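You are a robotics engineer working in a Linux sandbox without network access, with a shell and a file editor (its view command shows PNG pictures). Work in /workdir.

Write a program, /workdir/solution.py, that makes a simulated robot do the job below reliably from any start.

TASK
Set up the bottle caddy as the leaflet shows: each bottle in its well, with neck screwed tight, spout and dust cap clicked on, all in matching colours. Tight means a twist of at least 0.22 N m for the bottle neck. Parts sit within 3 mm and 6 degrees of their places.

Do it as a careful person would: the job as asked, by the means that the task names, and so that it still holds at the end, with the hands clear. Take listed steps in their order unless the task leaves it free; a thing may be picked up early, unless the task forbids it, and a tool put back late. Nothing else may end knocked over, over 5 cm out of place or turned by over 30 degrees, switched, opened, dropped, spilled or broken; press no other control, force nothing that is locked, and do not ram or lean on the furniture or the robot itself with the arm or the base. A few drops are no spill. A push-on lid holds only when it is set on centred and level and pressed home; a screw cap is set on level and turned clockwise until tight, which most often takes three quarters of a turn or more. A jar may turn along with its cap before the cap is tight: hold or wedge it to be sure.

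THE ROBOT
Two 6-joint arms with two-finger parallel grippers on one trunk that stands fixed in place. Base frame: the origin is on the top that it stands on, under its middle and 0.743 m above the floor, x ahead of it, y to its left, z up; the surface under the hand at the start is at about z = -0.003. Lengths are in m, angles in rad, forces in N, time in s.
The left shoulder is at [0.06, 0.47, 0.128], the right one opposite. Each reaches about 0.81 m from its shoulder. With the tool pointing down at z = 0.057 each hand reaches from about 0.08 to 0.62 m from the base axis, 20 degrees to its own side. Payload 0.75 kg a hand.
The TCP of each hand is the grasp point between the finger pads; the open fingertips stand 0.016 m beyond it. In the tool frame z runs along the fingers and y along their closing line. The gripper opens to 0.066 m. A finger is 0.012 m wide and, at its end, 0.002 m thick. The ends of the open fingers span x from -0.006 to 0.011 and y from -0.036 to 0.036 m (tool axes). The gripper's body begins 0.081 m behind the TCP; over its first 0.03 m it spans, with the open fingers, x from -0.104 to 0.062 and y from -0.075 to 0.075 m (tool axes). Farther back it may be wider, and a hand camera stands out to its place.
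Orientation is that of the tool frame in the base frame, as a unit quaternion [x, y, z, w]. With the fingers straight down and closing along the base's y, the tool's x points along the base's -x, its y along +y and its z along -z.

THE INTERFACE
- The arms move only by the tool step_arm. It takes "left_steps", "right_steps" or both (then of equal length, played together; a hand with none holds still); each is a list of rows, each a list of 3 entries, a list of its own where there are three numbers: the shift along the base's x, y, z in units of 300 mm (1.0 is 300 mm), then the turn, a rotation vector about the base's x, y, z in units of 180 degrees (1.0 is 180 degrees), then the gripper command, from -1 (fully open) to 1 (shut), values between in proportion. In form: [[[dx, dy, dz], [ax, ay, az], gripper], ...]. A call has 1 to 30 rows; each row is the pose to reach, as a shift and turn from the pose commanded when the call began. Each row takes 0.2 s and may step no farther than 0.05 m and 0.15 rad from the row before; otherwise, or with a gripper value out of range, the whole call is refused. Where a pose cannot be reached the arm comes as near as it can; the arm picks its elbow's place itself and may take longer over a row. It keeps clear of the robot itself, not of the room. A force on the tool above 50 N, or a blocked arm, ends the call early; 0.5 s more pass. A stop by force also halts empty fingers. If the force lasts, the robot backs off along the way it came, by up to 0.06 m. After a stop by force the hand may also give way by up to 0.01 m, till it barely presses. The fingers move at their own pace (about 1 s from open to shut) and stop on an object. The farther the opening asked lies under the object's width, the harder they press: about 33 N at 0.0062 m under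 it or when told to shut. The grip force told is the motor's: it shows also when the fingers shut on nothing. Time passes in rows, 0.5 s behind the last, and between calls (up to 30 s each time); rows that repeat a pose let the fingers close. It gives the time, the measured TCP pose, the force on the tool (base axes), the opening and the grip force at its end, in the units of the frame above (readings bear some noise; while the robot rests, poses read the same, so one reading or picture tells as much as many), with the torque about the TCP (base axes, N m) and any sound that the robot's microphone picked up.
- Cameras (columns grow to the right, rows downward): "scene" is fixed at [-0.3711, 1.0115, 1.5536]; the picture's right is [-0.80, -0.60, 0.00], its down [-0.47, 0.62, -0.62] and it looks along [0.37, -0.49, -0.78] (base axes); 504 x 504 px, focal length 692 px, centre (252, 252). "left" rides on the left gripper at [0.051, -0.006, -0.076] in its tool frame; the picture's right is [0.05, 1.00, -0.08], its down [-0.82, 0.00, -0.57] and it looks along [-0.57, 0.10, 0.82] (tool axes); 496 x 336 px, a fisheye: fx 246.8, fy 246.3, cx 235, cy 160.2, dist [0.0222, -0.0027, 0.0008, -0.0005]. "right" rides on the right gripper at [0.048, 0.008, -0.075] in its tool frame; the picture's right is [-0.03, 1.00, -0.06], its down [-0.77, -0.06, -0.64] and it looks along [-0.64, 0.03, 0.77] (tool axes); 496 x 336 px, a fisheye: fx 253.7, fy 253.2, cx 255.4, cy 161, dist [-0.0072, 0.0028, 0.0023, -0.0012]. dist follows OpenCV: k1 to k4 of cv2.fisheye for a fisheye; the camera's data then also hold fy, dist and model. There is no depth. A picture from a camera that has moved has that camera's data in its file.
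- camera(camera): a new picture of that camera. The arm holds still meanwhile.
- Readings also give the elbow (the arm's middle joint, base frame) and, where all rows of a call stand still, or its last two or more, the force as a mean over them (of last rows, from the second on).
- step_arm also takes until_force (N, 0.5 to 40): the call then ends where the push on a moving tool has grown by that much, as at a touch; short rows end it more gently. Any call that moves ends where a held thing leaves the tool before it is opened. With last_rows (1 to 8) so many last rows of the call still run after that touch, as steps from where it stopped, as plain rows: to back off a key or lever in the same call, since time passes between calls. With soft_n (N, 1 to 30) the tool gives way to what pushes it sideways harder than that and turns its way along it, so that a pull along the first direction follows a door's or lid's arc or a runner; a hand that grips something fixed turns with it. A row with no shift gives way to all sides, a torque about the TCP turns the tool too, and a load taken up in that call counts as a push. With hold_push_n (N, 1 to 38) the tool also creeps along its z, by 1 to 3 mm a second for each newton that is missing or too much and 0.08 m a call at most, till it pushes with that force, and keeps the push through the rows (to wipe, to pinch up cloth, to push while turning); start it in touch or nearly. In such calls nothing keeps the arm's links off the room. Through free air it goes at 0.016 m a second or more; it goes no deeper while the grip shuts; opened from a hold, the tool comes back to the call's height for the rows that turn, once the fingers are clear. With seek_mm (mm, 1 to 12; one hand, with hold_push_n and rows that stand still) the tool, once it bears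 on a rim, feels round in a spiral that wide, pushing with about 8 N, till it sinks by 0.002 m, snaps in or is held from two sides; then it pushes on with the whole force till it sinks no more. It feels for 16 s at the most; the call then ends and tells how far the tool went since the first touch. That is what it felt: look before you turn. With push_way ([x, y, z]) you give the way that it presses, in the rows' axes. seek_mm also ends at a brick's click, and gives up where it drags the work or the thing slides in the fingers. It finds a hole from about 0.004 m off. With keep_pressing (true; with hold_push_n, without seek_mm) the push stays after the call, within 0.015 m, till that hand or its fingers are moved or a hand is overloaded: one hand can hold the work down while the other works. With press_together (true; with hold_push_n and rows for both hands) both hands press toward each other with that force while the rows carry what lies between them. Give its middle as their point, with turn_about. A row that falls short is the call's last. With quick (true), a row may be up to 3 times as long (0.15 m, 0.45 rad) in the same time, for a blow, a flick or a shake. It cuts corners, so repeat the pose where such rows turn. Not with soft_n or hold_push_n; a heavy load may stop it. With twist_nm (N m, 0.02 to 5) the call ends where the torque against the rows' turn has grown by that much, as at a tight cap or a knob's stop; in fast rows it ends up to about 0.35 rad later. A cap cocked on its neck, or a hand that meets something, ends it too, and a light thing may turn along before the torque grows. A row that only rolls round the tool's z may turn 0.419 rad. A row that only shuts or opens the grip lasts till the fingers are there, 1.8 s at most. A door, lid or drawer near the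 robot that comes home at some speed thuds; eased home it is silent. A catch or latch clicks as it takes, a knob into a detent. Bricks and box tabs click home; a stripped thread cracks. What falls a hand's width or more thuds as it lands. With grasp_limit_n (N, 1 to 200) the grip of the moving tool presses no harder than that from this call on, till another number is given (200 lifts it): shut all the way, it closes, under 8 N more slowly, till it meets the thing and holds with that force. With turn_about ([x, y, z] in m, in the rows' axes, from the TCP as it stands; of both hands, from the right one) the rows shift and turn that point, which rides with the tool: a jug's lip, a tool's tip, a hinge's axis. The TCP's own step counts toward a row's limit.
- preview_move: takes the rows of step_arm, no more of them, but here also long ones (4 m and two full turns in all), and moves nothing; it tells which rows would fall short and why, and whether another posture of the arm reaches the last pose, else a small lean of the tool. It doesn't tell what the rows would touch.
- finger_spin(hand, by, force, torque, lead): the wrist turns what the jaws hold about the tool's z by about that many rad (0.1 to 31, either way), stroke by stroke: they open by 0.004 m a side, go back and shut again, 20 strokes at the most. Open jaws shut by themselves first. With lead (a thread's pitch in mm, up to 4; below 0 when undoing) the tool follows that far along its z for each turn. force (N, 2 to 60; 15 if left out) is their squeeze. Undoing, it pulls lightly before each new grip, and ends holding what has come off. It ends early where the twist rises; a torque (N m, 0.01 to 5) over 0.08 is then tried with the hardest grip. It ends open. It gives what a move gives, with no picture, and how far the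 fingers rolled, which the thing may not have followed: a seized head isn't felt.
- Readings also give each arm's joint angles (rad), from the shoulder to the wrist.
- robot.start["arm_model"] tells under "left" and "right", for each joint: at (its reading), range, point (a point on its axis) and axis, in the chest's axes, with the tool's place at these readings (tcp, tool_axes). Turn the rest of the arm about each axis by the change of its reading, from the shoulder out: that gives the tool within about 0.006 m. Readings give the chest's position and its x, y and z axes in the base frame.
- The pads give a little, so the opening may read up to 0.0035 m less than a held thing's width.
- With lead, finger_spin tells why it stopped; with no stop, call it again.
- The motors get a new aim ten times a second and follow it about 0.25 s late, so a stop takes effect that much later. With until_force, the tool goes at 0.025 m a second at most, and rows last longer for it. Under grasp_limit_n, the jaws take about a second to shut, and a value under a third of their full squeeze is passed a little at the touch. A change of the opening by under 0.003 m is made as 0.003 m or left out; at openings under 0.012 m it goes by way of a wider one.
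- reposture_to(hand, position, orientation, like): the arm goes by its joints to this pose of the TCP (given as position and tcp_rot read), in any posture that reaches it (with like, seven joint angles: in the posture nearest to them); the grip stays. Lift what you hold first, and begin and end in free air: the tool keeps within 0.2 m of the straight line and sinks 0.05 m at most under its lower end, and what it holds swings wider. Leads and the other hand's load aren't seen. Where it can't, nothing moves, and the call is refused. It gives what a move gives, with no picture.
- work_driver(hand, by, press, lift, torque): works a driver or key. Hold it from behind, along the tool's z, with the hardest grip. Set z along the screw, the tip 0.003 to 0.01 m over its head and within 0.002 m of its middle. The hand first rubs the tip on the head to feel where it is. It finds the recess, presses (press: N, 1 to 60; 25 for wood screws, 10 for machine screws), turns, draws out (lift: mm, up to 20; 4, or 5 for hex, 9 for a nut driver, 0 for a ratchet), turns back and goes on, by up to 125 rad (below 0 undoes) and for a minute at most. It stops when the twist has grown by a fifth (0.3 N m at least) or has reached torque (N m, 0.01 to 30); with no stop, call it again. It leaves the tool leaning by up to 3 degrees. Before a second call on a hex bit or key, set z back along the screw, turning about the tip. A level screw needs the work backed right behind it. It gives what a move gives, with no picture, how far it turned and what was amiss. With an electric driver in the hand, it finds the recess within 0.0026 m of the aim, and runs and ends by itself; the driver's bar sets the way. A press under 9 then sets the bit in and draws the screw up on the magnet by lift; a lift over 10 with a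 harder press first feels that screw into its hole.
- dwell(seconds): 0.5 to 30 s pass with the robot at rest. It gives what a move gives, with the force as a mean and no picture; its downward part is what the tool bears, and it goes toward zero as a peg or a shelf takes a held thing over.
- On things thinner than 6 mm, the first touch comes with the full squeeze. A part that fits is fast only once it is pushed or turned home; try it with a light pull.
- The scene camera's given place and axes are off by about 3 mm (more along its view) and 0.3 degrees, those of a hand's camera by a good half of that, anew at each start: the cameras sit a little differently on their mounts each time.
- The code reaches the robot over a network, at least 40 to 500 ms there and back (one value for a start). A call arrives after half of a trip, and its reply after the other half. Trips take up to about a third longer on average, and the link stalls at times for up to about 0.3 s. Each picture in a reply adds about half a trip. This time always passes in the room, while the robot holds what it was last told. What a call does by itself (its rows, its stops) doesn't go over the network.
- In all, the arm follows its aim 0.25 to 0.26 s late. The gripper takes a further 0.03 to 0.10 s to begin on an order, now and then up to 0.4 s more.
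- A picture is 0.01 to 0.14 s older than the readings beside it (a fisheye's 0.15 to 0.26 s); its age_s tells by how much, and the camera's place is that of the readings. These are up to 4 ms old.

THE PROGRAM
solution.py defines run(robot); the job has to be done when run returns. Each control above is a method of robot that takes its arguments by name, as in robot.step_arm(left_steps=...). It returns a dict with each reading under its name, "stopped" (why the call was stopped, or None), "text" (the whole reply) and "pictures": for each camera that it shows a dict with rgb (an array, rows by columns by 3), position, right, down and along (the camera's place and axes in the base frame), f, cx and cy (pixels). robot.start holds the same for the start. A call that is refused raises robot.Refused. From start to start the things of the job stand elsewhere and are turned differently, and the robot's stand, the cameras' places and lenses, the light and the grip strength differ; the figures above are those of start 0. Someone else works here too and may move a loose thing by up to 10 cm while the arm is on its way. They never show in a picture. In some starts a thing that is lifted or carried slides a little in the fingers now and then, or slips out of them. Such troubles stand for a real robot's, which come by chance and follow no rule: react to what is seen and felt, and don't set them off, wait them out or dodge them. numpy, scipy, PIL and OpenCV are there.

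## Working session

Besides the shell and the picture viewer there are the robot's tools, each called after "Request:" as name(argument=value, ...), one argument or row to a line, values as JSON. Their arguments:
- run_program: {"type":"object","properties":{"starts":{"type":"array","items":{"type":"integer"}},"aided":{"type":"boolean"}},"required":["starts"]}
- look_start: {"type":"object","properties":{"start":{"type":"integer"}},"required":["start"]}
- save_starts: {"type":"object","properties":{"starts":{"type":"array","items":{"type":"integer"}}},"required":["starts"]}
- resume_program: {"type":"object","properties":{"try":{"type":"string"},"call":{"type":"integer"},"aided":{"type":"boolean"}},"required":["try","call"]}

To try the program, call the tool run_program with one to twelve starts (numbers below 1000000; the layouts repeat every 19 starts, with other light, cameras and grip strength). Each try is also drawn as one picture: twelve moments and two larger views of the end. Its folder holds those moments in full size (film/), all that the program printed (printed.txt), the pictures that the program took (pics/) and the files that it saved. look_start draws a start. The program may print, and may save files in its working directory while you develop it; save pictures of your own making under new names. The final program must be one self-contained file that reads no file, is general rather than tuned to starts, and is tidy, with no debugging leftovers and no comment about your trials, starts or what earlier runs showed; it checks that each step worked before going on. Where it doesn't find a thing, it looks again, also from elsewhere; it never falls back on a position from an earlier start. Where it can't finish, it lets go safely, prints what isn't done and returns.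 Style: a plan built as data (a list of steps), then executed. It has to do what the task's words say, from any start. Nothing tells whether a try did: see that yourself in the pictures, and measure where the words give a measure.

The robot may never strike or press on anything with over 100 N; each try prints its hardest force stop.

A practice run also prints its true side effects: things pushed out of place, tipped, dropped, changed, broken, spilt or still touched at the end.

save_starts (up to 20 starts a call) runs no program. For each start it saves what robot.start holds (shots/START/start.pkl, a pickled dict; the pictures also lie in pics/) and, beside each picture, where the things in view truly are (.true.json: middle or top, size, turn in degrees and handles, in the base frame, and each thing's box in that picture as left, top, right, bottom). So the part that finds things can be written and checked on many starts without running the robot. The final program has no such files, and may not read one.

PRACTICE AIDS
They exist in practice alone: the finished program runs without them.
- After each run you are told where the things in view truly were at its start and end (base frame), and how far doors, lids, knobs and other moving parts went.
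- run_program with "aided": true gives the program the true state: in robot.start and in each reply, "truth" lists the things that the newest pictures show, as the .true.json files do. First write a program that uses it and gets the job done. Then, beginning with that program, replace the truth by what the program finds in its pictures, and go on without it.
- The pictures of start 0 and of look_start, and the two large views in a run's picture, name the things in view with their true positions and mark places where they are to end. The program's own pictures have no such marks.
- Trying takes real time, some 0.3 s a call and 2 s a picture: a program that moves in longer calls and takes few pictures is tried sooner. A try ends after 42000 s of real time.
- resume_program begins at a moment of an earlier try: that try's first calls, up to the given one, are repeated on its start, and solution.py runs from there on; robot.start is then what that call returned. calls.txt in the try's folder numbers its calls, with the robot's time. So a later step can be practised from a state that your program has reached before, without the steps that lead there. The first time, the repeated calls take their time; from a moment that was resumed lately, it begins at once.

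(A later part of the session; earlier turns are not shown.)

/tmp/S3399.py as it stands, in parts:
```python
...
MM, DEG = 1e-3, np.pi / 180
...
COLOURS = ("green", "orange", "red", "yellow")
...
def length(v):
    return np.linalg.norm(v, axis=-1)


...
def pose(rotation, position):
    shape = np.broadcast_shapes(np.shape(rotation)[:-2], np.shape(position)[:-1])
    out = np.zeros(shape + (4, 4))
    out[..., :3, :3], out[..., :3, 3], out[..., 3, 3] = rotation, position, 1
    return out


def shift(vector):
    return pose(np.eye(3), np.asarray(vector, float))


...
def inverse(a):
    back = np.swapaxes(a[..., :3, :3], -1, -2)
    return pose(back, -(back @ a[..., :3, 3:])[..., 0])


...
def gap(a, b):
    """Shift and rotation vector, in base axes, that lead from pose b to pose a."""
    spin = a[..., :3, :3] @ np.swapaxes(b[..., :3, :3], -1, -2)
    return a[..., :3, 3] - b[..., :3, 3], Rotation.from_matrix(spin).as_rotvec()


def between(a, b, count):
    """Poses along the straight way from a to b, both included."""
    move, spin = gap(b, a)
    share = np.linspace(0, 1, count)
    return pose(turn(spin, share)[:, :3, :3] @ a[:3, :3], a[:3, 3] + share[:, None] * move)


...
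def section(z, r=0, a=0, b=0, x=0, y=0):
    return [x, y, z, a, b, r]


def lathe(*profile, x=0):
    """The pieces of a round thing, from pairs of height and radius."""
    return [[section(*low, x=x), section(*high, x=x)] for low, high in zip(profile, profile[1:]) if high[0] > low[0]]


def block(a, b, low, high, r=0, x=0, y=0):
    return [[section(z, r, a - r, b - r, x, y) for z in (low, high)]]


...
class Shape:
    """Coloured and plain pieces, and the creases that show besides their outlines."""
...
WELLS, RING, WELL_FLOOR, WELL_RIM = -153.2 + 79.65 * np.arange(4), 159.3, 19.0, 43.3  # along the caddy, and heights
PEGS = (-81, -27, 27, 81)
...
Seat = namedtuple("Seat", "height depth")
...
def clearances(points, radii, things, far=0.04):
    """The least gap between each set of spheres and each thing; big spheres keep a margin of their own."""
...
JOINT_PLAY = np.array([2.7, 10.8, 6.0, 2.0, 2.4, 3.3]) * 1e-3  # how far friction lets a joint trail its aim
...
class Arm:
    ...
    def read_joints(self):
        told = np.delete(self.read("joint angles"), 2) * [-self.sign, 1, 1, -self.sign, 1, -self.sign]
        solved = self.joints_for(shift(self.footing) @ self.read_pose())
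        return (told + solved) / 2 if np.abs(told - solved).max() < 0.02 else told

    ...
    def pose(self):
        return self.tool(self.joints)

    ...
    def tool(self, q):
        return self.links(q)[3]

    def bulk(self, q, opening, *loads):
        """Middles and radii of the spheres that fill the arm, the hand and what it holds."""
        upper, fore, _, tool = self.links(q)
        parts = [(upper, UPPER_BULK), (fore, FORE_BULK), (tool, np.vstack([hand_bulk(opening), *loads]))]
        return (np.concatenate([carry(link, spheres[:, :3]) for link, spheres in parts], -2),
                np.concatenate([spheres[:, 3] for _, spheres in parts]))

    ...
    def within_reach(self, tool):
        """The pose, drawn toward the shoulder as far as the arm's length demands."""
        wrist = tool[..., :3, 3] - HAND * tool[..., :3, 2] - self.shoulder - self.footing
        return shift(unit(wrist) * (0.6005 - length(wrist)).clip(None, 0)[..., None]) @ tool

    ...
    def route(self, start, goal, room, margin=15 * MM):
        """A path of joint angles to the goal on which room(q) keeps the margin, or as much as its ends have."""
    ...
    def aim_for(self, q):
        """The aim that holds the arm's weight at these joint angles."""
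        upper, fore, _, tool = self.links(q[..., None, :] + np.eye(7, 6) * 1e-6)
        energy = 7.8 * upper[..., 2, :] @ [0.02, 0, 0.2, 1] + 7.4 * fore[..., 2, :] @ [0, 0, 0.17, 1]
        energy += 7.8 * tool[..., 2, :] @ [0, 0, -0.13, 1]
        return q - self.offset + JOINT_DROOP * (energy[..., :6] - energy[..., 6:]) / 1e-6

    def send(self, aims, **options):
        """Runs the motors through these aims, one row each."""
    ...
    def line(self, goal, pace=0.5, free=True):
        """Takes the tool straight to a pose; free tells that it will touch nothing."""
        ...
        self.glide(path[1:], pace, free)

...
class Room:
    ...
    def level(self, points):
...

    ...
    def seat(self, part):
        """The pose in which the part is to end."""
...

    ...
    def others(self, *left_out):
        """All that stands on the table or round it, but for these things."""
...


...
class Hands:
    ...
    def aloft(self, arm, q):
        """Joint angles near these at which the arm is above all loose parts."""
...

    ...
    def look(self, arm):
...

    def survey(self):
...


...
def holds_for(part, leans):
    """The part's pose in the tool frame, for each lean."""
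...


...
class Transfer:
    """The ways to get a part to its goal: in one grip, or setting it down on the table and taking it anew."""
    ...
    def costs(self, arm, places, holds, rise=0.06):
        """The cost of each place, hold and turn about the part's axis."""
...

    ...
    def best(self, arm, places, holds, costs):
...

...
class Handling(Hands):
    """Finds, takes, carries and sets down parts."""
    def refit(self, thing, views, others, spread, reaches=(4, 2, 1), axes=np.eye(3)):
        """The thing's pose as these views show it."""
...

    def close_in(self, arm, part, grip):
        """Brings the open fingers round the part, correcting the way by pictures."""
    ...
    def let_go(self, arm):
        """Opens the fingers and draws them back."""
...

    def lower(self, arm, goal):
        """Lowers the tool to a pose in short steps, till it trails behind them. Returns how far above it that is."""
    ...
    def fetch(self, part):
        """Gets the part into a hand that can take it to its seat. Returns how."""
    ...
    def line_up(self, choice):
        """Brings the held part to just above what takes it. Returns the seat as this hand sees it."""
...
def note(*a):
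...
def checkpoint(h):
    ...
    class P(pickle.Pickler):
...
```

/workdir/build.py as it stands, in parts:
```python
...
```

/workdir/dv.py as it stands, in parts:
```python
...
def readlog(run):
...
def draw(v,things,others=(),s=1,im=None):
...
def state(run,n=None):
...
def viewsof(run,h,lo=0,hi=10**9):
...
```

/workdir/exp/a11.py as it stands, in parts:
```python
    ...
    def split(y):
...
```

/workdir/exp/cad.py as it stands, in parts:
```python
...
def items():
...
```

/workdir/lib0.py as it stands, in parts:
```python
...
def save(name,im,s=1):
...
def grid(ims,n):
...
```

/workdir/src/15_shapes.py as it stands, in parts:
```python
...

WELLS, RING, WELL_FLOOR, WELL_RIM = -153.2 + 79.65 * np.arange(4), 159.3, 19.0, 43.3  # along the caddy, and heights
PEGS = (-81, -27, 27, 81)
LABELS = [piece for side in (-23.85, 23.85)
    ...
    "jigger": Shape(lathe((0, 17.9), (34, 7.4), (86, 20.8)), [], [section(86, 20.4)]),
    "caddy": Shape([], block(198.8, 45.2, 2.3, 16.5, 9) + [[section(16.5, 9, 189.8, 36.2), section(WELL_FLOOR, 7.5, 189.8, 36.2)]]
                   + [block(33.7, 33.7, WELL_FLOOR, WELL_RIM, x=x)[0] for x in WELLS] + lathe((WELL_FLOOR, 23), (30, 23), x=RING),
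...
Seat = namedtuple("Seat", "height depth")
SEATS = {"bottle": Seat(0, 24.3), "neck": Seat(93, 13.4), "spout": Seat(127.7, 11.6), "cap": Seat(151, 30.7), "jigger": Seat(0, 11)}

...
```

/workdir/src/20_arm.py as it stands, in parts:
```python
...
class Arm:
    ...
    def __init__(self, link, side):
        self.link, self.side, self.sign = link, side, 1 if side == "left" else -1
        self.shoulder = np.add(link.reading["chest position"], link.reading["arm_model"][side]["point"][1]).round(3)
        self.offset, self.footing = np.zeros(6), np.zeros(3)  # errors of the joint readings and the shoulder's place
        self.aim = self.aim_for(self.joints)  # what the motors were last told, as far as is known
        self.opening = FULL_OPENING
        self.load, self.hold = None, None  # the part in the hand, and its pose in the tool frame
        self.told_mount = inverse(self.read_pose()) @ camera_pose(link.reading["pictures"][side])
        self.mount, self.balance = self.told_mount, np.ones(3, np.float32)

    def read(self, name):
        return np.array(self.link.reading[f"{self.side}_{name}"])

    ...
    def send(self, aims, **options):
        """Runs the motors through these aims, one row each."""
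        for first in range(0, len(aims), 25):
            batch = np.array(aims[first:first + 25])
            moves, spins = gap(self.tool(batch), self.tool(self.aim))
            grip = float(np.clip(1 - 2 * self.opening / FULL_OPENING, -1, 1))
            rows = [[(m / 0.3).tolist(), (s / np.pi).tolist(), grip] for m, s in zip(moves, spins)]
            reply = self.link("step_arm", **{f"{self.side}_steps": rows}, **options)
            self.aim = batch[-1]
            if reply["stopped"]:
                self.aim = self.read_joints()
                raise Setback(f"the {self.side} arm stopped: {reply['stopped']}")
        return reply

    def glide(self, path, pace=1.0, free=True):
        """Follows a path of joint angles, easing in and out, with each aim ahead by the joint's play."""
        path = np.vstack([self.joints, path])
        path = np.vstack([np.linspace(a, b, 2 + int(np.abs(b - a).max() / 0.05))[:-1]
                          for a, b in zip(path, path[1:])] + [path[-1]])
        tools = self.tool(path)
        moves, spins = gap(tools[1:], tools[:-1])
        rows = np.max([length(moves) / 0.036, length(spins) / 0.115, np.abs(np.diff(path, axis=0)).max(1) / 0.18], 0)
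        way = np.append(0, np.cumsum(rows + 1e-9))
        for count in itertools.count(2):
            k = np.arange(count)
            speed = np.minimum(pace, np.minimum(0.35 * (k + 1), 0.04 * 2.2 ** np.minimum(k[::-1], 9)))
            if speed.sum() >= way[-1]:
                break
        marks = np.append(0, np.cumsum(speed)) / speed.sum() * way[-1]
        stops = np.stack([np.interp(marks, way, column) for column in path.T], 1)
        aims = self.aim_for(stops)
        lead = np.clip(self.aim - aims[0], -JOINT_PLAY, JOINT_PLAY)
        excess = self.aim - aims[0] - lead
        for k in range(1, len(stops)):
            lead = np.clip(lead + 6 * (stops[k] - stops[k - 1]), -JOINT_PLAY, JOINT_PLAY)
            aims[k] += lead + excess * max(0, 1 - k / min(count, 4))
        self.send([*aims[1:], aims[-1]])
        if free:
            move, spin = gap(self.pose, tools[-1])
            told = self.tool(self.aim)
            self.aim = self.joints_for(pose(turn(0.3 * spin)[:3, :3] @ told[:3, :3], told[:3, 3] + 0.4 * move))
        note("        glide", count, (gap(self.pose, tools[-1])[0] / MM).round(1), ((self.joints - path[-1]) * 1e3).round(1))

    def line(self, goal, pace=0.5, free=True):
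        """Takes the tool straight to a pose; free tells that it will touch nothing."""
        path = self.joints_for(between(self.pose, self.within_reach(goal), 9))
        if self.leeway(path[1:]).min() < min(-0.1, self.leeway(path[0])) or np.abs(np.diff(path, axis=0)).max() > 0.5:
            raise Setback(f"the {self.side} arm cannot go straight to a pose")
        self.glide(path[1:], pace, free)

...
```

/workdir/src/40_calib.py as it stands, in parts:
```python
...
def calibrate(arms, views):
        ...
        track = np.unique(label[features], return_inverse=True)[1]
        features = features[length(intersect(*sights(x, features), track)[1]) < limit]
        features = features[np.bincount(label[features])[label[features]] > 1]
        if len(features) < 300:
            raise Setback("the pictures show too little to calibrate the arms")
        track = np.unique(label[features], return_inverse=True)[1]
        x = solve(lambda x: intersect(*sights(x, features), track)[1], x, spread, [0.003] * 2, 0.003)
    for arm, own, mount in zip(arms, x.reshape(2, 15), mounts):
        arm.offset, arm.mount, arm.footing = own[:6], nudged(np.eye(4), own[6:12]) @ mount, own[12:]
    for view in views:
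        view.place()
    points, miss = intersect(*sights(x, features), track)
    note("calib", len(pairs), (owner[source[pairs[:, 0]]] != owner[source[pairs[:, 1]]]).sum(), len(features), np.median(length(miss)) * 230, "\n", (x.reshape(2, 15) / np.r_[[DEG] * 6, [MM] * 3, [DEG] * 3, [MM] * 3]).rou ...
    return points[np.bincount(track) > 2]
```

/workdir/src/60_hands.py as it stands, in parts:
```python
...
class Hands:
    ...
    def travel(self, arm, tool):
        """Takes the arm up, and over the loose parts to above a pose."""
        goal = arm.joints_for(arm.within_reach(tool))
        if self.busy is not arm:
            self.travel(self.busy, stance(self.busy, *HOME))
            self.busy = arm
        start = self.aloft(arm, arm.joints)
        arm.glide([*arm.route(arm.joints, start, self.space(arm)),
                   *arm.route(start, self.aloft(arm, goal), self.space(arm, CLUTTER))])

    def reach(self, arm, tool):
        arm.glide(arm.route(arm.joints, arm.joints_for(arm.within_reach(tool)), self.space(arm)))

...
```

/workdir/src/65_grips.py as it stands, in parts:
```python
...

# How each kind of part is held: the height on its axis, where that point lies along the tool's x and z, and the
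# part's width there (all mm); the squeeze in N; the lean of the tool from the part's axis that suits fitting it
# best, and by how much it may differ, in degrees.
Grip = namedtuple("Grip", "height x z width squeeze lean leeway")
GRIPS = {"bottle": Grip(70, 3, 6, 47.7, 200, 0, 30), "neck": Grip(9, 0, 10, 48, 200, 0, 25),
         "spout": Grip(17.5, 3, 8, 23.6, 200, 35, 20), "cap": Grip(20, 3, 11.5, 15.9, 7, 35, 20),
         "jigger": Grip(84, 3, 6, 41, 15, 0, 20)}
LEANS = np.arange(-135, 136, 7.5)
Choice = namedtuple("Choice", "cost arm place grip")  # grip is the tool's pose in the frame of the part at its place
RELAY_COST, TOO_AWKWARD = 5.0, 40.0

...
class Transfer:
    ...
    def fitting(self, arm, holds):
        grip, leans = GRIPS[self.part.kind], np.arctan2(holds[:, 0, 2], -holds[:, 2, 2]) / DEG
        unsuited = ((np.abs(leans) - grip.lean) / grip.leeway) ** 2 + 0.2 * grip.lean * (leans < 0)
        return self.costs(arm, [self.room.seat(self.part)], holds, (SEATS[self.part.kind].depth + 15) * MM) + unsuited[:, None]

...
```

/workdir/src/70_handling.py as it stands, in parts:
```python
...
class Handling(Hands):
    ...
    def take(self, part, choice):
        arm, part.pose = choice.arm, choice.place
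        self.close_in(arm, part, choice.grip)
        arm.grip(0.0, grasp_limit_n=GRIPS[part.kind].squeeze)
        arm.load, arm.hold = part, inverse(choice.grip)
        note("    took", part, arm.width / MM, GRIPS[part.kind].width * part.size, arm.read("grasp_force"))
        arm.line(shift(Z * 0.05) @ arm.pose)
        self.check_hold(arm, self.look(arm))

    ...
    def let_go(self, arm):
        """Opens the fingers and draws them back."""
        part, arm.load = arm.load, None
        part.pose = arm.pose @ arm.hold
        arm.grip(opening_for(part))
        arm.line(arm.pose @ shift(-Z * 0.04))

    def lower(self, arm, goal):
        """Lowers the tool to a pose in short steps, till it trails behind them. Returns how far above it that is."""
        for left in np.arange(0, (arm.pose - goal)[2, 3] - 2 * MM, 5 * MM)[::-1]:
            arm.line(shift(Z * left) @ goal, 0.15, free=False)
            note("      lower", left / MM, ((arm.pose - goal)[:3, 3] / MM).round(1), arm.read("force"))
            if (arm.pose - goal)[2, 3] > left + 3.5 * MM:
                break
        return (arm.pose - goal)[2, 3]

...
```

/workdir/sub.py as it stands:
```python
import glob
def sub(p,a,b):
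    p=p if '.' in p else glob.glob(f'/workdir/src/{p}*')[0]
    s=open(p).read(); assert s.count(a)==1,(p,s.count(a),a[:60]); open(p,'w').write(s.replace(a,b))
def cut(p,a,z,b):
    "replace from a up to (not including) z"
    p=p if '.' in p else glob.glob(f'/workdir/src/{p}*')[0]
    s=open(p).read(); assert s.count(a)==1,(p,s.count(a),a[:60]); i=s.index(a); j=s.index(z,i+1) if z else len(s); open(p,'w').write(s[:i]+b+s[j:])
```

View /workdir/v/t.png

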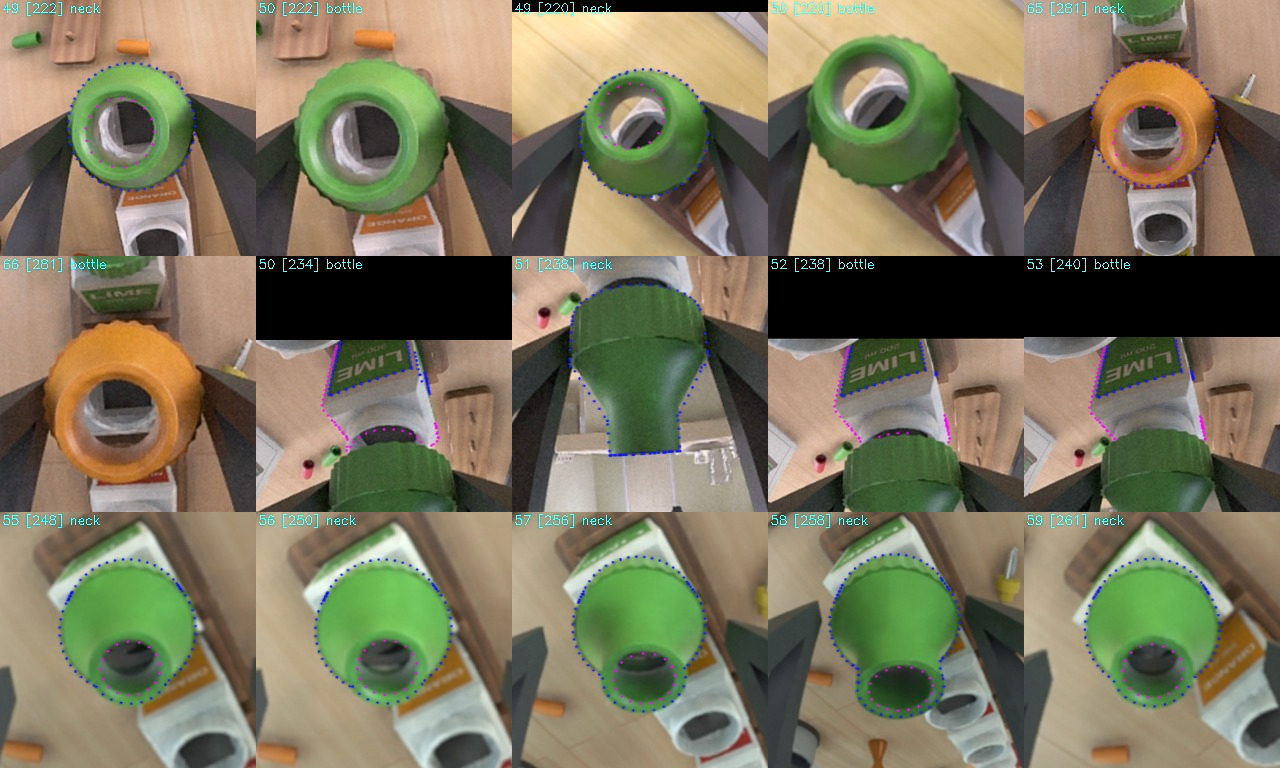

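```bash
cd /workdir && sed -n '/^\[23[2-9]\]/p;/^\[24[0-3]\]/p' runs/012_start10/notes.txt | grep glide; sed -n '/STEP orange bottle/,/STEP red/p' runs/012_start0/notes.txt | cut -c1-110; cat > /tmp/t.py <<'E'
from dv import *
for r in ('012_start4','012_start0','012_start10'):
    h=state(r); R=h.room; s,L=readlog(r); T={t['name']:t for l in L[:70] for t in l[2].get('truth') or []}
    print(R.caddy.size,(R.caddy.pose[2,3]-R.level(R.caddy.centre))/MM,R.level(R.caddy.centre),{k[-6:]:(np.array(t['size'])/R.caddy.size/MM).round(1).tolist() for k,t in T.items()},T['lime bottle']['foot_top_z'])
    print([l.split('] [')[0].split('[')[-1] for l in open(f'runs/{r}/notes.txt') if 'refit walnut caddy 2' in l])
for i in range(238,243):
    if 'right_position' in L[i][2]: print(L[i][2]['right_joint angles'],np.round(L[i][1]['right_steps'][-1][0],4)*300)
E
./py /tmp/t.py
```

```text
[232]         glide 31 [0.3 0.4 3.3] [ -0.4   0.8 -10.2   0.9   2.8   0.8]
[233]         glide 4 [-0.5 -0.1 -2.3] [-0.7  7.1 -8.6  4.5  8.9 -5.3]
[235]         glide 3 [ 1.5 -0.5 -1.5] [ -2.8   9.8 -15.7   1.3  11.3   2.9]
[239]         glide 3 [-0.2 -0.5 -0.1] [ 1.6 -2.7  4.5 -5.8 -0.2  3.4]
[241]         glide 3 [0.7 1.2 0.2] [ -0.4   7.8 -14.    0.4   1.5  -0.1]
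[242]         glide 3 [0.  0.3 6. ] [ -0.7   2.2 -22.    2.2  13.7   0.9]
[108] STEP orange bottle
[108]     choice orange bottle [0.4, inf]
[110]         glide 36 [ 0.7 -0.1  1.4] [ 0.  -1.1 -3.6  0.4  1.5 -3. ]
[111]     refit orange bottle 1 0.83 [-0.5 -0.4  0.5] [-0.  -0.   0.2] #11
[112]         glide 4 [-0.1 -0.2 -0.7] [ 0.4  5.7 -3.5 -1.7  5.6  1.5]
[113]     refit orange bottle 1 0.82 [-0.4  0.2 -0.4] [-0. -0.  0.] #12
[114]         glide 6 [-0.1 -0.2 -0.3] [-2.   2.4 -1.6  2.   2.3 -6. ]
[114]         settle 0 [0.1 0.2 0.3]
[115]     refit orange bottle 2 0.87 [ 0.1  0.2 -0.3] [-0.  -0.1  0.1] #13
[116]         glide 5 [-0.2  0.7  0.9] [ 0.4 -1.  -2.2  2.7  6.3  2. ]
[116]         settle 0 [ 0.2 -0.7 -0.9]
[117]     refit orange bottle 2 0.86 [ 0.1  0.1 -0.2] [-0.  -0.   0.1] #14
[118]     took orange bottle 47.4 47.42 32.6
[119]         glide 6 [0.3 0.1 0.3] [ 0.7 -0.2 -1.   0.1  0.2 -1.8]
[120]     refit orange bottle 1 0.77 [ 0.  -0.   0.9] [ 0.2 -0.1 -0.1] #15
[120]     choice orange bottle [0.1]
[122]         glide 25 [0.5 1.1 0.8] [ 2.1  0.9 -4.1  0.3  6.7 -1.5]
[123]         glide 7 [-0.2 -0.3  1. ] [-1.2 -6.4  6.9  1.2 -9.   3.6]
[124]     refit orange bottle 1 0.86 [0.4 0.1 2.2] [-0.1  0.2  0.1] #16
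[124]     refit walnut caddy 1 0.61 [ 0.1 -0.4 -0.4] [0.  0.  0.1] #17
[125]         glide 4 [-0.5 -0.4 -0. ] [-0.8  0.5 -0.8 -1.4  0.8 -1.6]
[125]         settle 0 [0.7 0.4 0. ]
[126]     refit orange bottle 1 0.85 [-0.  -0.   0.1] [0. 0. 0.] #18
[126]     refit walnut caddy 2 0.65 [ 0.1 -0.3 -0.6] [-0.   0.   0.1] #19
[127]         glide 3 [ 0.2 -0.4  0.5] [ 0.4  3.6 -7.5 -1.3  7.3  1.4]
[127]         settle 0 [ 0.1  0.2 -0.5]
[128]     refit walnut caddy 1 0.63 [-0.1 -0.5 -0.1] [0.  0.  0.1] #20
[128] False
[129]         glide 3 [ 0.2  0.3 -1.4] [ 0.6  1.6  2.1  0.2 -2.2 -0.3]
[129]       lower 25 [ 0.2  0.3 23.6] [ 1.3 -2.6  1.1]
[130]         glide 2 [-0.1  0.7 -0.9] [ 0.5 -1.5  5.6  0.3 -4.1 -0.1]
[130]       lower 20 [-0.1  0.7 19.1] [ 1.5 -0.9  2.4]
[131]         glide 2 [ 0.   0.7 -0.8] [ 0.6 -2.3  6.5  0.4 -5.6 -0.3]
[131]       lower 15 [ 0.   0.7 14.2] [-0.3  0.2  2. ]
[132]         glide 2 [-0.2  0.9  0.2] [ 0.1 -5.7  8.7  1.5 -6.5 -0.6]
[132]       lower 10 [-0.2  0.9 10.2] [-0.1 -1.3  2.3]
[133]         glide 3 [-0.2  1.   1.2] [ 0.1 -7.5  8.1  1.7 -5.5  1.4]
[133]       lower 5 [-0.2  1.   6.2] [-1.9  3.9  4.6]
[134]         glide 3 [-0.2  0.7  6.2] [  0.2 -11.8  -2.    0.7   7.9   1.4]
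[134]       lower 0 [-0.2  0.7  6.2] [-2.   3.7 14.6]
[134]     in 3.231
[136]         glide 6 [-0.5 -0.7 -2.5] [-1.8  3.7  2.3  0.3 -4.2 -7.3]
[137]     refit orange bottle 1 0.85 [0.1 0.5 4.4] [-0.4 -0.4 -0.1] #21
[137] checkpoint 137
[137] STEP red bottle
1.0608783117196465 -0.0698083407396858 -0.0015028976132882513 {'bottle': [49.0, 49.0, 108.4], 'jigger': [43.4, 43.4, 87.7], 'e neck': [49.0, 49.0, 47.1], ' spout': [24.5, 24.5, 54.7], 'st cap': [17.0, 17.0, 34.9]} [-0.003, 0.112]
[' 0.9  0.3 -1. ', ' 0.8 -0.6 -2.1', ' 0.6 -0.5 -1.4', '-0.4  0.8 -1.6']
0.9941162570879992 -0.3662321820150638 -0.0022919173835733928 {'bottle': [49.3, 49.3, 108.6], 'jigger': [43.3, 43.3, 87.5], 'e neck': [49.3, 49.3, 47.3], ' spout': [24.1, 24.1, 55.3], 'st cap': [17.1, 17.1, 34.2]} [-0.003, 0.105]
['0.2 0.3 0.6', ' 0.1 -0.3 -0.6', ' 0.2 -0.2 -1.5', '-0.1  0.   0.2']
1.0456484805541857 -0.23544308248465984 -0.005149569883346295 {'bottle': [48.8, 48.8, 109.0], 'jigger': [43.0, 43.0, 88.0], 'e neck': [48.8, 48.8, 46.9], ' spout': [24.9, 24.9, 55.5], 'st cap': [17.2, 17.2, 34.4]} [-0.009, 0.104]
['-0.3  0.3  0.6', '-0.4  0.3  0.7', '-1.2  0.6 -2.2', '-0.7 -0.1 -0. ']
[1.173, 0.939, 0.0, 0.466, 0.119, 1.112, -0.173] [-0.21  2.82 -9.48]
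[1.171, 0.956, 0.0, 0.452, 0.126, 1.101, -0.178] [ 4.11  1.86 -0.24]
[1.171, 0.956, 0.0, 0.449, 0.127, 1.103, -0.178] [-1.95  0.03  5.37]
[1.171, 0.958, 0.0, 0.454, 0.124, 1.1, -0.178] [0. 0. 0.]
```

```bash
cd /workdir && python3 - <<'E'
from sub import *
sub('15','-153.2 + 79.65 * np.arange(4), 159.3, 19.0, 43.3','-150 + 78 * np.arange(4), 156, 18.2, 42.3')
cut('15','    "caddy": Shape(','}\n','''    "caddy": Shape([], block(195, 44.5, 2.2, 16.2, 9) + [[section(16.2, 9, 186, 35.5), section(WELL_FLOOR, 7.5, 186, 35.5)]]
                   + [block(33, 33, WELL_FLOOR, WELL_RIM, x=x)[0] for x in WELLS] + lathe((WELL_FLOOR, 22.6), (29, 22.6), x=RING),
                   [section(WELL_RIM, 0, 33, 33, x) for x in WELLS] + [section(29, r, x=RING) for r in (19.1, 22.6)], 6),
    **{kind: Shape([], block(104, 24.6, 0, 13.5, 6) + [lathe((13.5, r), (top, r), x=x)[0] for x in PEGS],
                   [section(top, 0.7 * r, x=x) for x in PEGS] + [section(13.5, 6, 98, 18.6)], 7)
       for kind, r, top in (("peg rack", 2.6, 28), ("socket rack", 12.3, 21))},
''')
sub('15','(-81, -27, 27, 81)','(-79.5, -26.5, 26.5, 79.5)')
sub('15','"neck": Seat(93, 13.4), "spout": Seat(127.7, 11.6), "cap": Seat(151, 30.7)','"neck": Seat(95, 11.4), "spout": Seat(129.7, 11.6), "cap": Seat(153, 30.7)')
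sub('20','''        self.aim = self.aim_for(self.joints)  # what the motors were last told, as far as is known
''','''        self.start_anew()
''')
sub('20','''    def read(self, name):''','''    def start_anew(self):
        """Takes the arm to be where it was meant to be. aim is what the motors were last told, as far as is known."""
        self.meant, self.lead = self.joints, np.zeros(6)
        self.aim = self.aim_for(self.meant)

    def read(self, name):''')
sub('20','''                self.aim = self.read_joints()
''','''                self.start_anew()
''')
sub('20','path = np.vstack([self.joints, path])','path = np.vstack([self.meant, path])')
cut('20','        aims = self.aim_for(stops)','        if free:','''        aims = self.aim_for(stops[1:])
        for aim, step in zip(aims, np.diff(stops, axis=0)):
            self.lead = np.clip(self.lead + 4 * step, -JOINT_PLAY, JOINT_PLAY)
            aim += self.lead
        self.meant = path[-1]
        self.send([*aims, aims[-1]])
''')
sub('20','between(self.pose, self.within_reach(goal), 9)','between(self.tool(self.meant), self.within_reach(goal), 9)')
sub('60','self.aloft(arm, arm.joints)','self.aloft(arm, arm.meant)')
sub('60','arm.route(arm.joints, start,','arm.route(arm.meant, start,')
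sub('60','arm.route(arm.joints, arm.joints_for','arm.route(arm.meant, arm.joints_for')
sub('40','''        arm.offset, arm.mount''','''        arm.meant = arm.meant + own[:6] - arm.offset
        arm.offset, arm.mount''')
cut('65','# How each kind','LEANS =','''# How each kind of part is held: the height on its axis, where that point lies along the tool's x and z, and the
# part's width there (all mm); the squeeze in N; and how unsuited some leans of the tool are for fitting it.
# A lean is the angle between tool and part in degrees, above 0 where the camera is on the side of the part's top.
Grip = namedtuple("Grip", "height x z width squeeze leans")
GRIPS = {"bottle": Grip(70, 3, 6, 47.7, 200, {-90: 9, -45: 2.5, 0: 0, 45: 2.5, 90: 9}),
         "neck": Grip(9, 1, 10, 48, 200, {-90: 20, -45: 3, -5: 0, 5: 1, 20: 30, 50: 30, 65: 12, 90: 20}),
         "spout": Grip(17.5, 3, 8, 23.6, 200, {-90: 14, -45: 4, 0: 0, 45: 0.5, 60: 2, 90: 9}),
         "cap": Grip(20, 3, 11.5, 15.9, 7, {-90: 14, -45: 4, 0: 0, 45: 0.5, 60: 2, 90: 9}),
         "jigger": Grip(84, 3, 6, 41, 15, {-90: 20, -45: 4, -10: 0, 5: 1, 30: 6, 90: 20})}
''')
cut('65','        grip, leans = GRIPS','        return self.costs','''        leans = np.arctan2(holds[:, 0, 2], -holds[:, 2, 2]) / DEG
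        unsuited = np.interp(leans, *zip(*GRIPS[self.part.kind].leans.items()))
''')
sub('70','arm.line(shift(Z * 0.05) @ arm.pose)','arm.line(shift(Z * 0.05) @ arm.tool(arm.meant))')
sub('70','arm.line(arm.pose @ shift(-Z * 0.04))','arm.line(arm.tool(arm.meant) @ shift(-Z * 0.04))')
sub('70','left + 3.5 * MM','left + 4.5 * MM')
E
cat > exp/e6.py <<'E'
def experiment(robot):
    h = Handling(robot); h.survey(); note(checkpoint(h))
    for kind, colour in [(k, c) for k in ("bottle", "neck", "spout") for c in COLOURS][:9]:
        try:
            part = h.room.parts[kind, colour]; note("STEP", part)
            c = h.fetch(part); arm = c.arm; seat = h.line_up(c); h.seat = seat
            if kind == "spout": note(checkpoint(h))
            note("    in", h.lower(arm, seat @ shift(Z * (0.004 if kind == "neck" else -0.002)) @ inverse(arm.hold)) / MM)
            h.look(arm); h.let_go(arm); part.pose = seat
            part.pose = h.refit(part, [h.look(arm)], h.room.others(part), [3, 3, 9, 2, 2, 3, 0], (9, 5, 2, 1))
            if kind == "neck":
                T = Transfer(h.room, h.arms, part); H = holds_for(part, np.zeros(1)); part.pose = pose(seat[:3, :3], part.pose[:3, 3])
                c = min([T.best(a, [part.pose], H, T.costs(a, [part.pose], H, 0.03)) for a in h.arms], key=lambda c: c.cost); arm = c.arm
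                h.close_in(arm, part, c.grip); p0 = arm.pose
                r = h.link("finger_spin", hand=arm.side, by=16.0, force=15, torque=0.3, lead=4.0); arm.start_anew()
                note("    spun", gap(arm.pose, p0))
                arm.line(arm.pose @ shift(-Z * 0.04)); part.pose = pose(seat[:3, :3], part.pose[:3, 3])
                h.refit(part, [h.look(arm)], h.room.others(part), [3, 3, 9, 2, 2, 3, 0], (9, 5, 2, 1))
            part.pose = h.room.seat(part); h.room.fitted.append(part)
            note(checkpoint(h))
        except Setback as e:
            print(part, str(e)[:80]); note("SETBACK", e)
            if h.busy.load: break
E
python3 build.py exp/e6.py
```

```text
1467 lines
```

Request:
run_program(
  starts=[4,0,10],
  aided=true,
)

```text
start 4: the program ran to its end; ended at 941 s after 451 calls; force stops 0; side effects: none; picture: runs/013_start4/film.png
truly, at the start (base frame, m): lime bottle middle [0.549, 0.468, 0.054], turned 155.0 degrees; orange bottle middle [0.447, 0.275, 0.054], turned 54.0 degrees; hibiscus bottle middle [0.589, 0.264, 0.054], turned -151.0 degrees; agave bottle middle [0.419, -0.002, 0.054], turned -9.0 degrees; copper jigger middle [0.182, -0.057, 0.043], turned 99.0 degrees; bottle neck middle [0.527, -0.433, 0.022], turned -64.0 degrees; pour spout middle [0.228, -0.474, 0.009], turned 11.0 degrees; dust cap middle [0.17, 0.253, 0.005], turned 85.0 degrees; bottle neck middle [0.275, -0.58, 0.022], turned -72.0 degrees; pour spout middle [0.31, -0.477, 0.01], turned -15.0 degrees; dust cap middle [0.303, 0.212, 0.005], turned 75.0 degrees; bottle neck middle [0.558, -0.301, 0.022], turned -5.0 degrees; pour spout middle [0.323, -0.296, 0.01], turned 157.0 degrees; dust cap middle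 [0.538, 0.324, 0.005], turned 110.0 degrees; bottle neck middle [0.078, -0.284, 0.022], turned 168.0 degrees; pour spout middle [0.082, -0.218, 0.01], turned 177.0 degrees
truly, at the end (base frame, m): lime bottle middle [0.301, 0.127, 0.074], turned 89.0 degrees; orange bottle middle [0.299, 0.043, 0.074], turned -93.0 degrees; hibiscus bottle middle [0.297, -0.041, 0.074], turned 178.0 degrees; agave bottle middle [0.295, -0.126, 0.074], turned -2.0 degrees; copper jigger middle [0.182, -0.057, 0.043], turned 99.0 degrees; bottle neck middle [0.301, 0.127, 0.144], turned 154.0 degrees; pour spout middle [0.301, 0.127, 0.187], turned -172.0 degrees; dust cap middle [0.17, 0.253, 0.005], turned 85.0 degrees; bottle neck middle [0.299, 0.043, 0.149], turned 19.0 degrees; pour spout middle [0.31, -0.477, 0.01], turned -15.0 degrees; dust cap middle [0.303, 0.212, 0.005], turned 75.0 degrees; bottle neck middle [0.297, -0.041, 0.146], turned -63.0 degrees; pour spout middle [0.323, -0.296, 0.01], turned 157.0 degrees; dust cap middle [0.538, 0.324, 0.005], turned 110.0 degrees; bottle neck middle [0.295, -0.126, 0.147], turned 61.0 degrees; pour spout middle [0.082, -0.218, 0.01], turned 177.0 degrees
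orange neck the left arm cannot go straight to a pose

start 0: the program ran to its end; ended at 690 s after 389 calls; force stops 1, the hardest at 56 N; side effects: none; picture: runs/013_start0/film.png
truly, at the start (base frame, m): lime bottle middle [0.436, 0.065, 0.051], turned 85.0 degrees; orange bottle middle [0.33, 0.37, 0.051], turned -161.0 degrees; hibiscus bottle middle [0.445, 0.364, 0.051], turned -136.0 degrees; agave bottle middle [0.391, 0.244, 0.051], turned -57.0 degrees; copper jigger middle [0.186, -0.244, 0.04], turned 82.0 degrees; bottle neck middle [0.235, -0.508, 0.02], turned 48.0 degrees; pour spout middle [0.509, -0.292, 0.009], turned -11.0 degrees; dust cap middle [0.348, 0.467, 0.004], turned 94.0 degrees; bottle neck middle [0.222, -0.303, 0.02], turned -142.0 degrees; pour spout middle [0.395, -0.142, 0.009], turned 1.0 degrees; dust cap middle [0.16, 0.051, 0.004], turned -116.0 degrees; bottle neck middle [0.423, -0.019, 0.02], turned 168.0 degrees; pour spout middle [0.301, -0.305, 0.009], turned -14.0 degrees; dust cap middle [0.508, 0.472, 0.004], turned 119.0 degrees; bottle neck middle [0.172, -0.09, 0.02], turned -154.0 degrees; dust cap middle [0.406, 0.486, 0.004], turned -166.0 degrees
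truly, at the end (base frame, m): lime bottle middle [0.32, 0.151, 0.069], turned 179.0 degrees; orange bottle middle [0.32, 0.072, 0.069], turned 178.0 degrees; hibiscus bottle middle [0.318, -0.007, 0.069], turned 87.0 degrees; agave bottle middle [0.315, -0.086, 0.069], turned -1.0 degrees; copper jigger middle [0.186, -0.244, 0.04], turned 82.0 degrees; bottle neck middle [0.232, -0.507, 0.02], turned 49.0 degrees; pour spout middle [0.509, -0.292, 0.009], turned -11.0 degrees; dust cap middle [0.348, 0.467, 0.004], turned 94.0 degrees; bottle neck middle [0.32, 0.072, 0.14], turned 25.0 degrees; pour spout middle [0.395, -0.142, 0.009], turned 1.0 degrees; dust cap middle [0.16, 0.051, 0.004], turned -116.0 degrees; bottle neck middle [0.318, -0.007, 0.141], turned -1.0 degrees; pour spout middle [0.301, -0.305, 0.009], turned -14.0 degrees; dust cap middle [0.508, 0.472, 0.004], turned 119.0 degrees; bottle neck middle [0.315, -0.086, 0.138], turned -149.0 degrees; pour spout middle [0.439, -0.491, 0.009], turned -19.0 degrees
green neck the right arm stopped: stopped in row 1 (right hand): the force on the tool pass
green spout the green spout is not where it should be

start 10: the program ran to its end; ended at 903 s after 457 calls; force stops 0; side effects: none; picture: runs/013_start10/film.png
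truly, at the start (base frame, m): lime bottle middle [0.144, 0.354, 0.047], turned 106.0 degrees; orange bottle middle [0.438, -0.021, 0.047], turned -101.0 degrees; hibiscus bottle middle [0.464, 0.424, 0.047], turned -50.0 degrees; agave bottle middle [0.332, 0.369, 0.047], turned 91.0 degrees; copper jigger middle [0.125, -0.104, 0.037], turned 171.0 degrees; bottle neck middle [0.286, -0.454, 0.015], turned 8.0 degrees; pour spout middle [0.168, -0.299, 0.003], turned -107.0 degrees; dust cap middle [0.439, 0.326, -0.001], turned 122.0 degrees; bottle neck middle [0.272, -0.285, 0.015], turned -27.0 degrees; pour spout middle [0.382, -0.22, 0.003], turned 117.0 degrees; dust cap middle [0.153, 0.09, -0.001], turned -135.0 degrees; bottle neck middle [0.358, -0.326, 0.015], turned -132.0 degrees; pour spout middle [0.352, -0.464, 0.003], turned 88.0 degrees; dust cap middle [0.49, 0.341, -0.001], turned 138.0 degrees; pour spout middle [0.413, 0.108, 0.003], turned -155.0 degrees; dust cap middle [0.351, 0.532, -0.001], turned 135.0 degrees
truly, at the end (base frame, m): lime bottle middle [0.313, 0.182, 0.067], turned -179.0 degrees; orange bottle middle [0.315, 0.098, 0.067], turned 2.0 degrees; hibiscus bottle middle [0.318, 0.015, 0.067], turned -178.0 degrees; agave bottle middle [0.32, -0.068, 0.067], turned -180.0 degrees; copper jigger middle [0.125, -0.104, 0.037], turned 171.0 degrees; bottle neck middle [0.328, 0.186, 0.139], turned -121.0 degrees; dust cap middle [0.439, 0.326, -0.001], turned 122.0 degrees; bottle neck middle [0.315, 0.098, 0.14], turned -86.0 degrees; dust cap middle [0.153, 0.09, -0.001], turned -135.0 degrees; bottle neck middle [0.318, 0.015, 0.141], turned 127.0 degrees; pour spout middle [0.352, -0.464, 0.003], turned 88.0 degrees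; dust cap middle [0.49, 0.341, -0.001], turned 138.0 degrees; bottle neck middle [0.32, -0.068, 0.14], turned 16.0 degrees; pour spout middle [0.413, 0.108, 0.003], turned -155.0 degrees; dust cap middle [0.351, 0.532, -0.001], turned 135.0 degrees; bottle caddy middle [0.316, 0.022, 0.014], turned -88.0 degrees
red neck the left arm cannot go straight to a pose
green spout the green spout is not where it should be
```

```bash
cd /workdir && for s in 4 0 10; do echo == $s; grep " in " runs/013_start$s/notes.txt | tr -s ' \n' ' '; echo; grep -E "finger_spin|spun" runs/013_start$s/notes.txt | sed 's/the twist at the wrist//;s/array//g'| cut -c1-150; done; sed -n '/STEP green neck/,/STEP orange/p' runs/013_start0/notes.txt | cut -c1-140;  sed -n '/STEP green neck/,/STEP orange/p' runs/013_start10/notes.txt | grep -v glide | tail -24| cut -c1-130
```

```text
== 4
[96] in 2.453 [128] in 3.278 [165] in 2.96 [202] in 2.711 [237] in -0.2788 [286] in 2.247 [338] in 0.9808 [383] in 0.06118 [447] in 4.696 
[253]    robot: finger_spin ['fingers rolled: 9.076', 'strokes: 4']
[253]     spun (([ 0.0027,  0.0003, -0.0011]), ([ 0.0134,  0.0092, -0.7098]))
[308]    robot: finger_spin ['fingers rolled: 2.356', 'strokes: 4']
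[308]     spun (([0.0013, 0.0012, 0.0015]), ([ 0.0091,  0.0018, -1.7864]))
[354]    robot: finger_spin ['fingers rolled: 6.44', 'strokes: 5']
[354]     spun (([-0.0003,  0.0006,  0.0018]), ([-0.0035,  0.0121, -2.7689]))
[400]    robot: finger_spin ['fingers rolled: 5.725', 'strokes: 8']
[400]     spun (([0.0038, 0.0052, 0.008 ]), ([-0.0065, -0.002 , -0.6301]))
== 0
[96] in 1.445 [131] in 2.866 [165] in 23.98 [202] in 2.751 [229] robot: step_arm ['stopped in row 1 (right hand): the force on the tool passed its limit at 56 N (the readings are from after the stop); the commanded pose is now the measured one'] [229] SETBACK the right arm stopped: stopped in row 1 (right hand): the force on the tool passed its limit at 56 N (the readings are from after the stop); the commanded pose is now the measured one [266] in 1.353 [323] in 1.681 [370] in 2.89 
[284]    robot: finger_spin ['fingers rolled: 2.077', 'strokes: 5']
[284]     spun (([-0.002 , -0.0036, -0.0008]), ([ 0.0042,  0.0071, -1.9282]))
[339]    robot: finger_spin ['stopped: the force on the tool changed by as much as was asked; the commanded pose is now the measured one', 'fingers ro
[339]     spun (([-0.0007,  0.0011,  0.0128]), ([-0.0162, -0.0091, -1.1386]))
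[385]    robot: finger_spin ['fingers rolled: 5.236', 'strokes: 6']
[385]     spun (([ 0.0073, -0.0032,  0.003 ]), ([ 0.0016, -0.0119,  2.9026]))
== 10
[97] in 1.603 [136] in 4.368 [172] in 6.148 [207] in 3.006 [246] in 5.766 [302] in -0.1849 [362] in 1.197 [408] in 1.681 [453] in 20.75 
[262]    robot: finger_spin ['fingers rolled: 14.137', 'strokes: 4']
[262]     spun (([-0.0026, -0.0033,  0.0013]), ([ 0.0014, -0.0037,  1.5572]))
[329]    robot: finger_spin ['fingers rolled: 4.067', 'strokes: 4']
[329]     spun (([ 0.0019,  0.0033, -0.0019]), ([ 0.0086, -0.0054, -0.4835]))
[379]    robot: finger_spin ['stopped: the force on the tool changed by as much as was asked; the commanded pose is now the measured one', 'fingers ro
[379]     spun (([0.0011, 0.0017, 0.0434]), ([ 0.0103, -0.0051, -2.8017]))
[425]    robot: finger_spin ['fingers rolled: 4.765', 'strokes: 5']
[425]     spun (([ 0.0026, -0.0012, -0.0032]), ([ 0.0186, -0.0083,  2.6293]))
[206] STEP green neck
[206]     choice green neck [inf, 4.8]
[207]         glide 20 [0.8 0.9 3.8] [  2.3   5.5 -18.6   1.6  15.4  -2.8]
[208]         glide 23 [1.5 1.  0.5] [-1.1  2.  -6.2  2.7 -1.  -2.3]
[209]     refit green neck 1 0.59 [-0.6 -0.6  0.1] [-0.   0.  -0.1] #44
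[210]         glide 8 [-0.5 -0.4 -1. ] [ 2.3  8.7 -0.2 -2.7  2.3  8.3]
[211]     refit green neck 1 0.83 [-0.2 -1.1  0.5] [-0.  -0.  -0.7] #45
[212]         glide 6 [-0.7 -0.4 -0.9] [ 0.3  8.3 -1.  -0.4  2.6  7.2]
[216]         settle 3 [1.  0.6 0.6]
[217]     refit green neck 2 0.77 [0.3 0.5 0.6] [-0.  -0.   0.5] #46
[218]         glide 5 [0.9 1.7 2. ] [ 8.8 -4.2 -4.9  2.9 10.2  0.3]
[222]         settle 3 [-1.4 -2.  -1.6]
[223]     refit green neck 2 0.72 [0.1 0.2 0.1] [ 0.  -0.   1.2] #47
[224]         glide 2 [1.  2.  1.7] [12.4 -6.4 -1.3 -0.7  5.1 -9. ]
[228]         settle 3 [-1.1 -2.1 -1.5]
[229]    robot: step_arm ['stopped in row 1 (right hand): the force on the tool passed its limit at 56 N (the readings are from after the st
[229] SETBACK the right arm stopped: stopped in row 1 (right hand): the force on the tool passed its limit at 56 N (the readings are from af
[229] STEP orange neck
[231]     refit green neck 1 0.63 [-0.1  0.   0.1] [ 0. -0. -0.] #49
[231]     refit green bottle 1 0.61 [-0.7  1.  -1.8] [-0.  -0.   1.4] #50
[236]         settle 3 [-0.4 -0.2  4. ]
[237]     refit green neck 1 0.68 [ 0.2 -0.  -0.4] [-0.  -1.5  0. ] #51
[237]     refit green bottle 2 0.78 [-1.8 -0.7  1.6] [-0.1 -0.1  0. ] #52
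[242]         settle 3 [ 1.7 -0.3 -1.4]
[243]     refit green bottle 1 0.66 [-1.3 -0.2  0.9] [-0.  -0.1  0.6] #53
[243] False
[244]       lower 10 [-2.4 -2.6  5.7] [ 6.8 13.9  3.9]
[245]       lower 5 [-3.8 -2.9  8.3] [ -4.7 -12.5  -1.6]
[246]       lower 0 [-3.1 -1.3  5.8] [-3.1 -7.   0.3]
[246]     in 5.766
[250]     refit green neck 1 0.55 [3.6 6.2 2.3] [0.1 0.5 0. ] #54
[253]     refit green neck 1 0.53 [0.6 0.6 0.3] [-0.  -0.  -1.3] #55
[255]     refit green neck 1 0.56 [ 0.1 -0.3  0.3] [-0.  -0.  -0.1] #56
[258]         settle 2 [-0.2 -0.   1. ]
[259]     refit green neck 2 0.51 [-0.2  0.1 -0.5] [-0.  -0.  -0.9] #57
[260]         settle 0 [-0.4 -0.6 -0.4]
[261]     refit green neck 2 0.44 [-0.1  0.   0.5] [-0.  -0.   1.2] #58
[262]    robot: finger_spin ['fingers rolled: 14.137', 'strokes: 4']
[262]     spun (array([-0.0026, -0.0033,  0.0013]), array([ 0.0014, -0.0037,  1.5572]))
[264]     refit green neck 1 0.17 [ 1.  -1.   3.7] [-1.5  0.4  0. ] #59
[264] checkpoint 264
[264] STEP orange neck
```

```bash
cd /workdir && cat > /tmp/t.py <<'E'
from dv import *
for r in ('013_start4','013_start0','013_start10'):
    s,L=readlog(r)
    for i,l in enumerate(L):
        if l[0]=='finger_spin':
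            o=l[2]; side=l[1]['hand']; p=np.array(L[i-2][2].get(side+'_position') or L[i-1][2][side+'_position'])
            f=lambda T:[(t['centre'][2],t['yaw'],t.get('tilt')) for t in T or [] if 'neck' in t['name'] and length((t['centre']-p)[:2])<.04]
            print(i+1,(o['stopped'] or '')[:50],round(o['clock']-[x[2]['clock'] for x in L[:i] if 'clock' in x[2]][-1]),f([x for x in L[:i] if x[0]=='camera'][-1][2]['truth']),f([x for x in L[i:] if x[0]=='camera'][0][2]['truth']),o[side+'_joint angles'][3::3])
r='013_start0'; h=state(r,206); V=viewsof(r,h,223,223); v=V[223]; a=v.arm; T=h.room.others()+[h.room.table]; q=v.reading+a.offset; P,rad=a.bulk(q,.06); g=clearances(P[:,None],rad[:,None],T)
print(q,v.tool.round(2)[:3],[(t.kind,x.argmin(),round(x.min()/MM)) for t,x in zip(T,g.T) if x.min()<.03])
s,L=readlog(r); print([L[i][2]['right_force'] for i in (209,211,215,217,221,227)])
print(sorted(os.listdir(f'runs/{r}/film'))[:14], L[227][2]['clock'])
save('t',grid([draw(v,h.room.fixtures[2:3]+h.room.fixtures[-1:],[],1.3),draw(viewsof(r,h,209,209)[209],h.room.fixtures[2:3]+h.room.fixtures[-1:],[],1.3)],2))
E
./py /tmp/t.py
```

```text
253  70 [(0.151, -51.0, 0)] [(0.144, 154.0, 0)] [1.534, -2.613]
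308  61 [(0.151, 150.0, 0)] [(0.149, 19.0, 0)] [1.168, -3.06]
354  65 [(0.151, -57.0, 0)] [(0.146, -63.0, 0)] [1.187, 2.499]
400  75 [(0.151, 21.0, 0)] [(0.147, 61.0, 0)] [1.529, 2.615]
284  62 [(0.142, 142.0, 0)] [(0.14, 25.0, 0)] [1.267, -3.058]
339 the force on the tool changed by as much as was as 28 [(0.142, 38.0, 0)] [(0.141, -1.0, 0)] [0.817, 3.056]
385  66 [(0.142, 166.0, 0)] [(0.138, -149.0, 0)] [1.351, 2.845]
262  71 [(0.142, 161.0, 17)] [(0.139, -119.0, 104)] [1.707, -2.573]
329  65 [(0.143, 143.0, 0)] [(0.14, -86.0, 0)] [1.395, -2.641]
379 the force on the tool changed by as much as was as 30 [(0.143, -95.0, 0)] [(0.141, 127.0, 0)] [0.73, -3.058]
425  63 [(0.143, -73.0, 0)] [(0.14, 16.0, 0)] [1.258, 2.545]
[ 0.3459  0.055   2.5181 -0.5063  1.119   2.6972] [[ 0.33  0.91 -0.25  0.23]
 [ 0.72 -0.41 -0.56 -0.5 ]
 [-0.61 -0.   -0.79  0.02]] [('base', np.int64(48), 26), ('neck', np.int64(48), 5), ('table', np.int64(27), 2)]
[[0.3, 0.4, 3.0], [1.3, 1.8, 3.6], [-3.4, -1.9, -0.1], [3.6, 5.4, 15.7], [6.2, 19.3, 37.2], [5.7, 17.6, 36.4]]
['00_0s.png', '01_27s.png', '02_54s.png', '03_77s.png', '04_104s.png', '05_156s.png', '06_197s.png', '07_251s.png', '08_312s.png', '09_388s.png', '10_526s.png', '11_690s.png'] 341.8
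```

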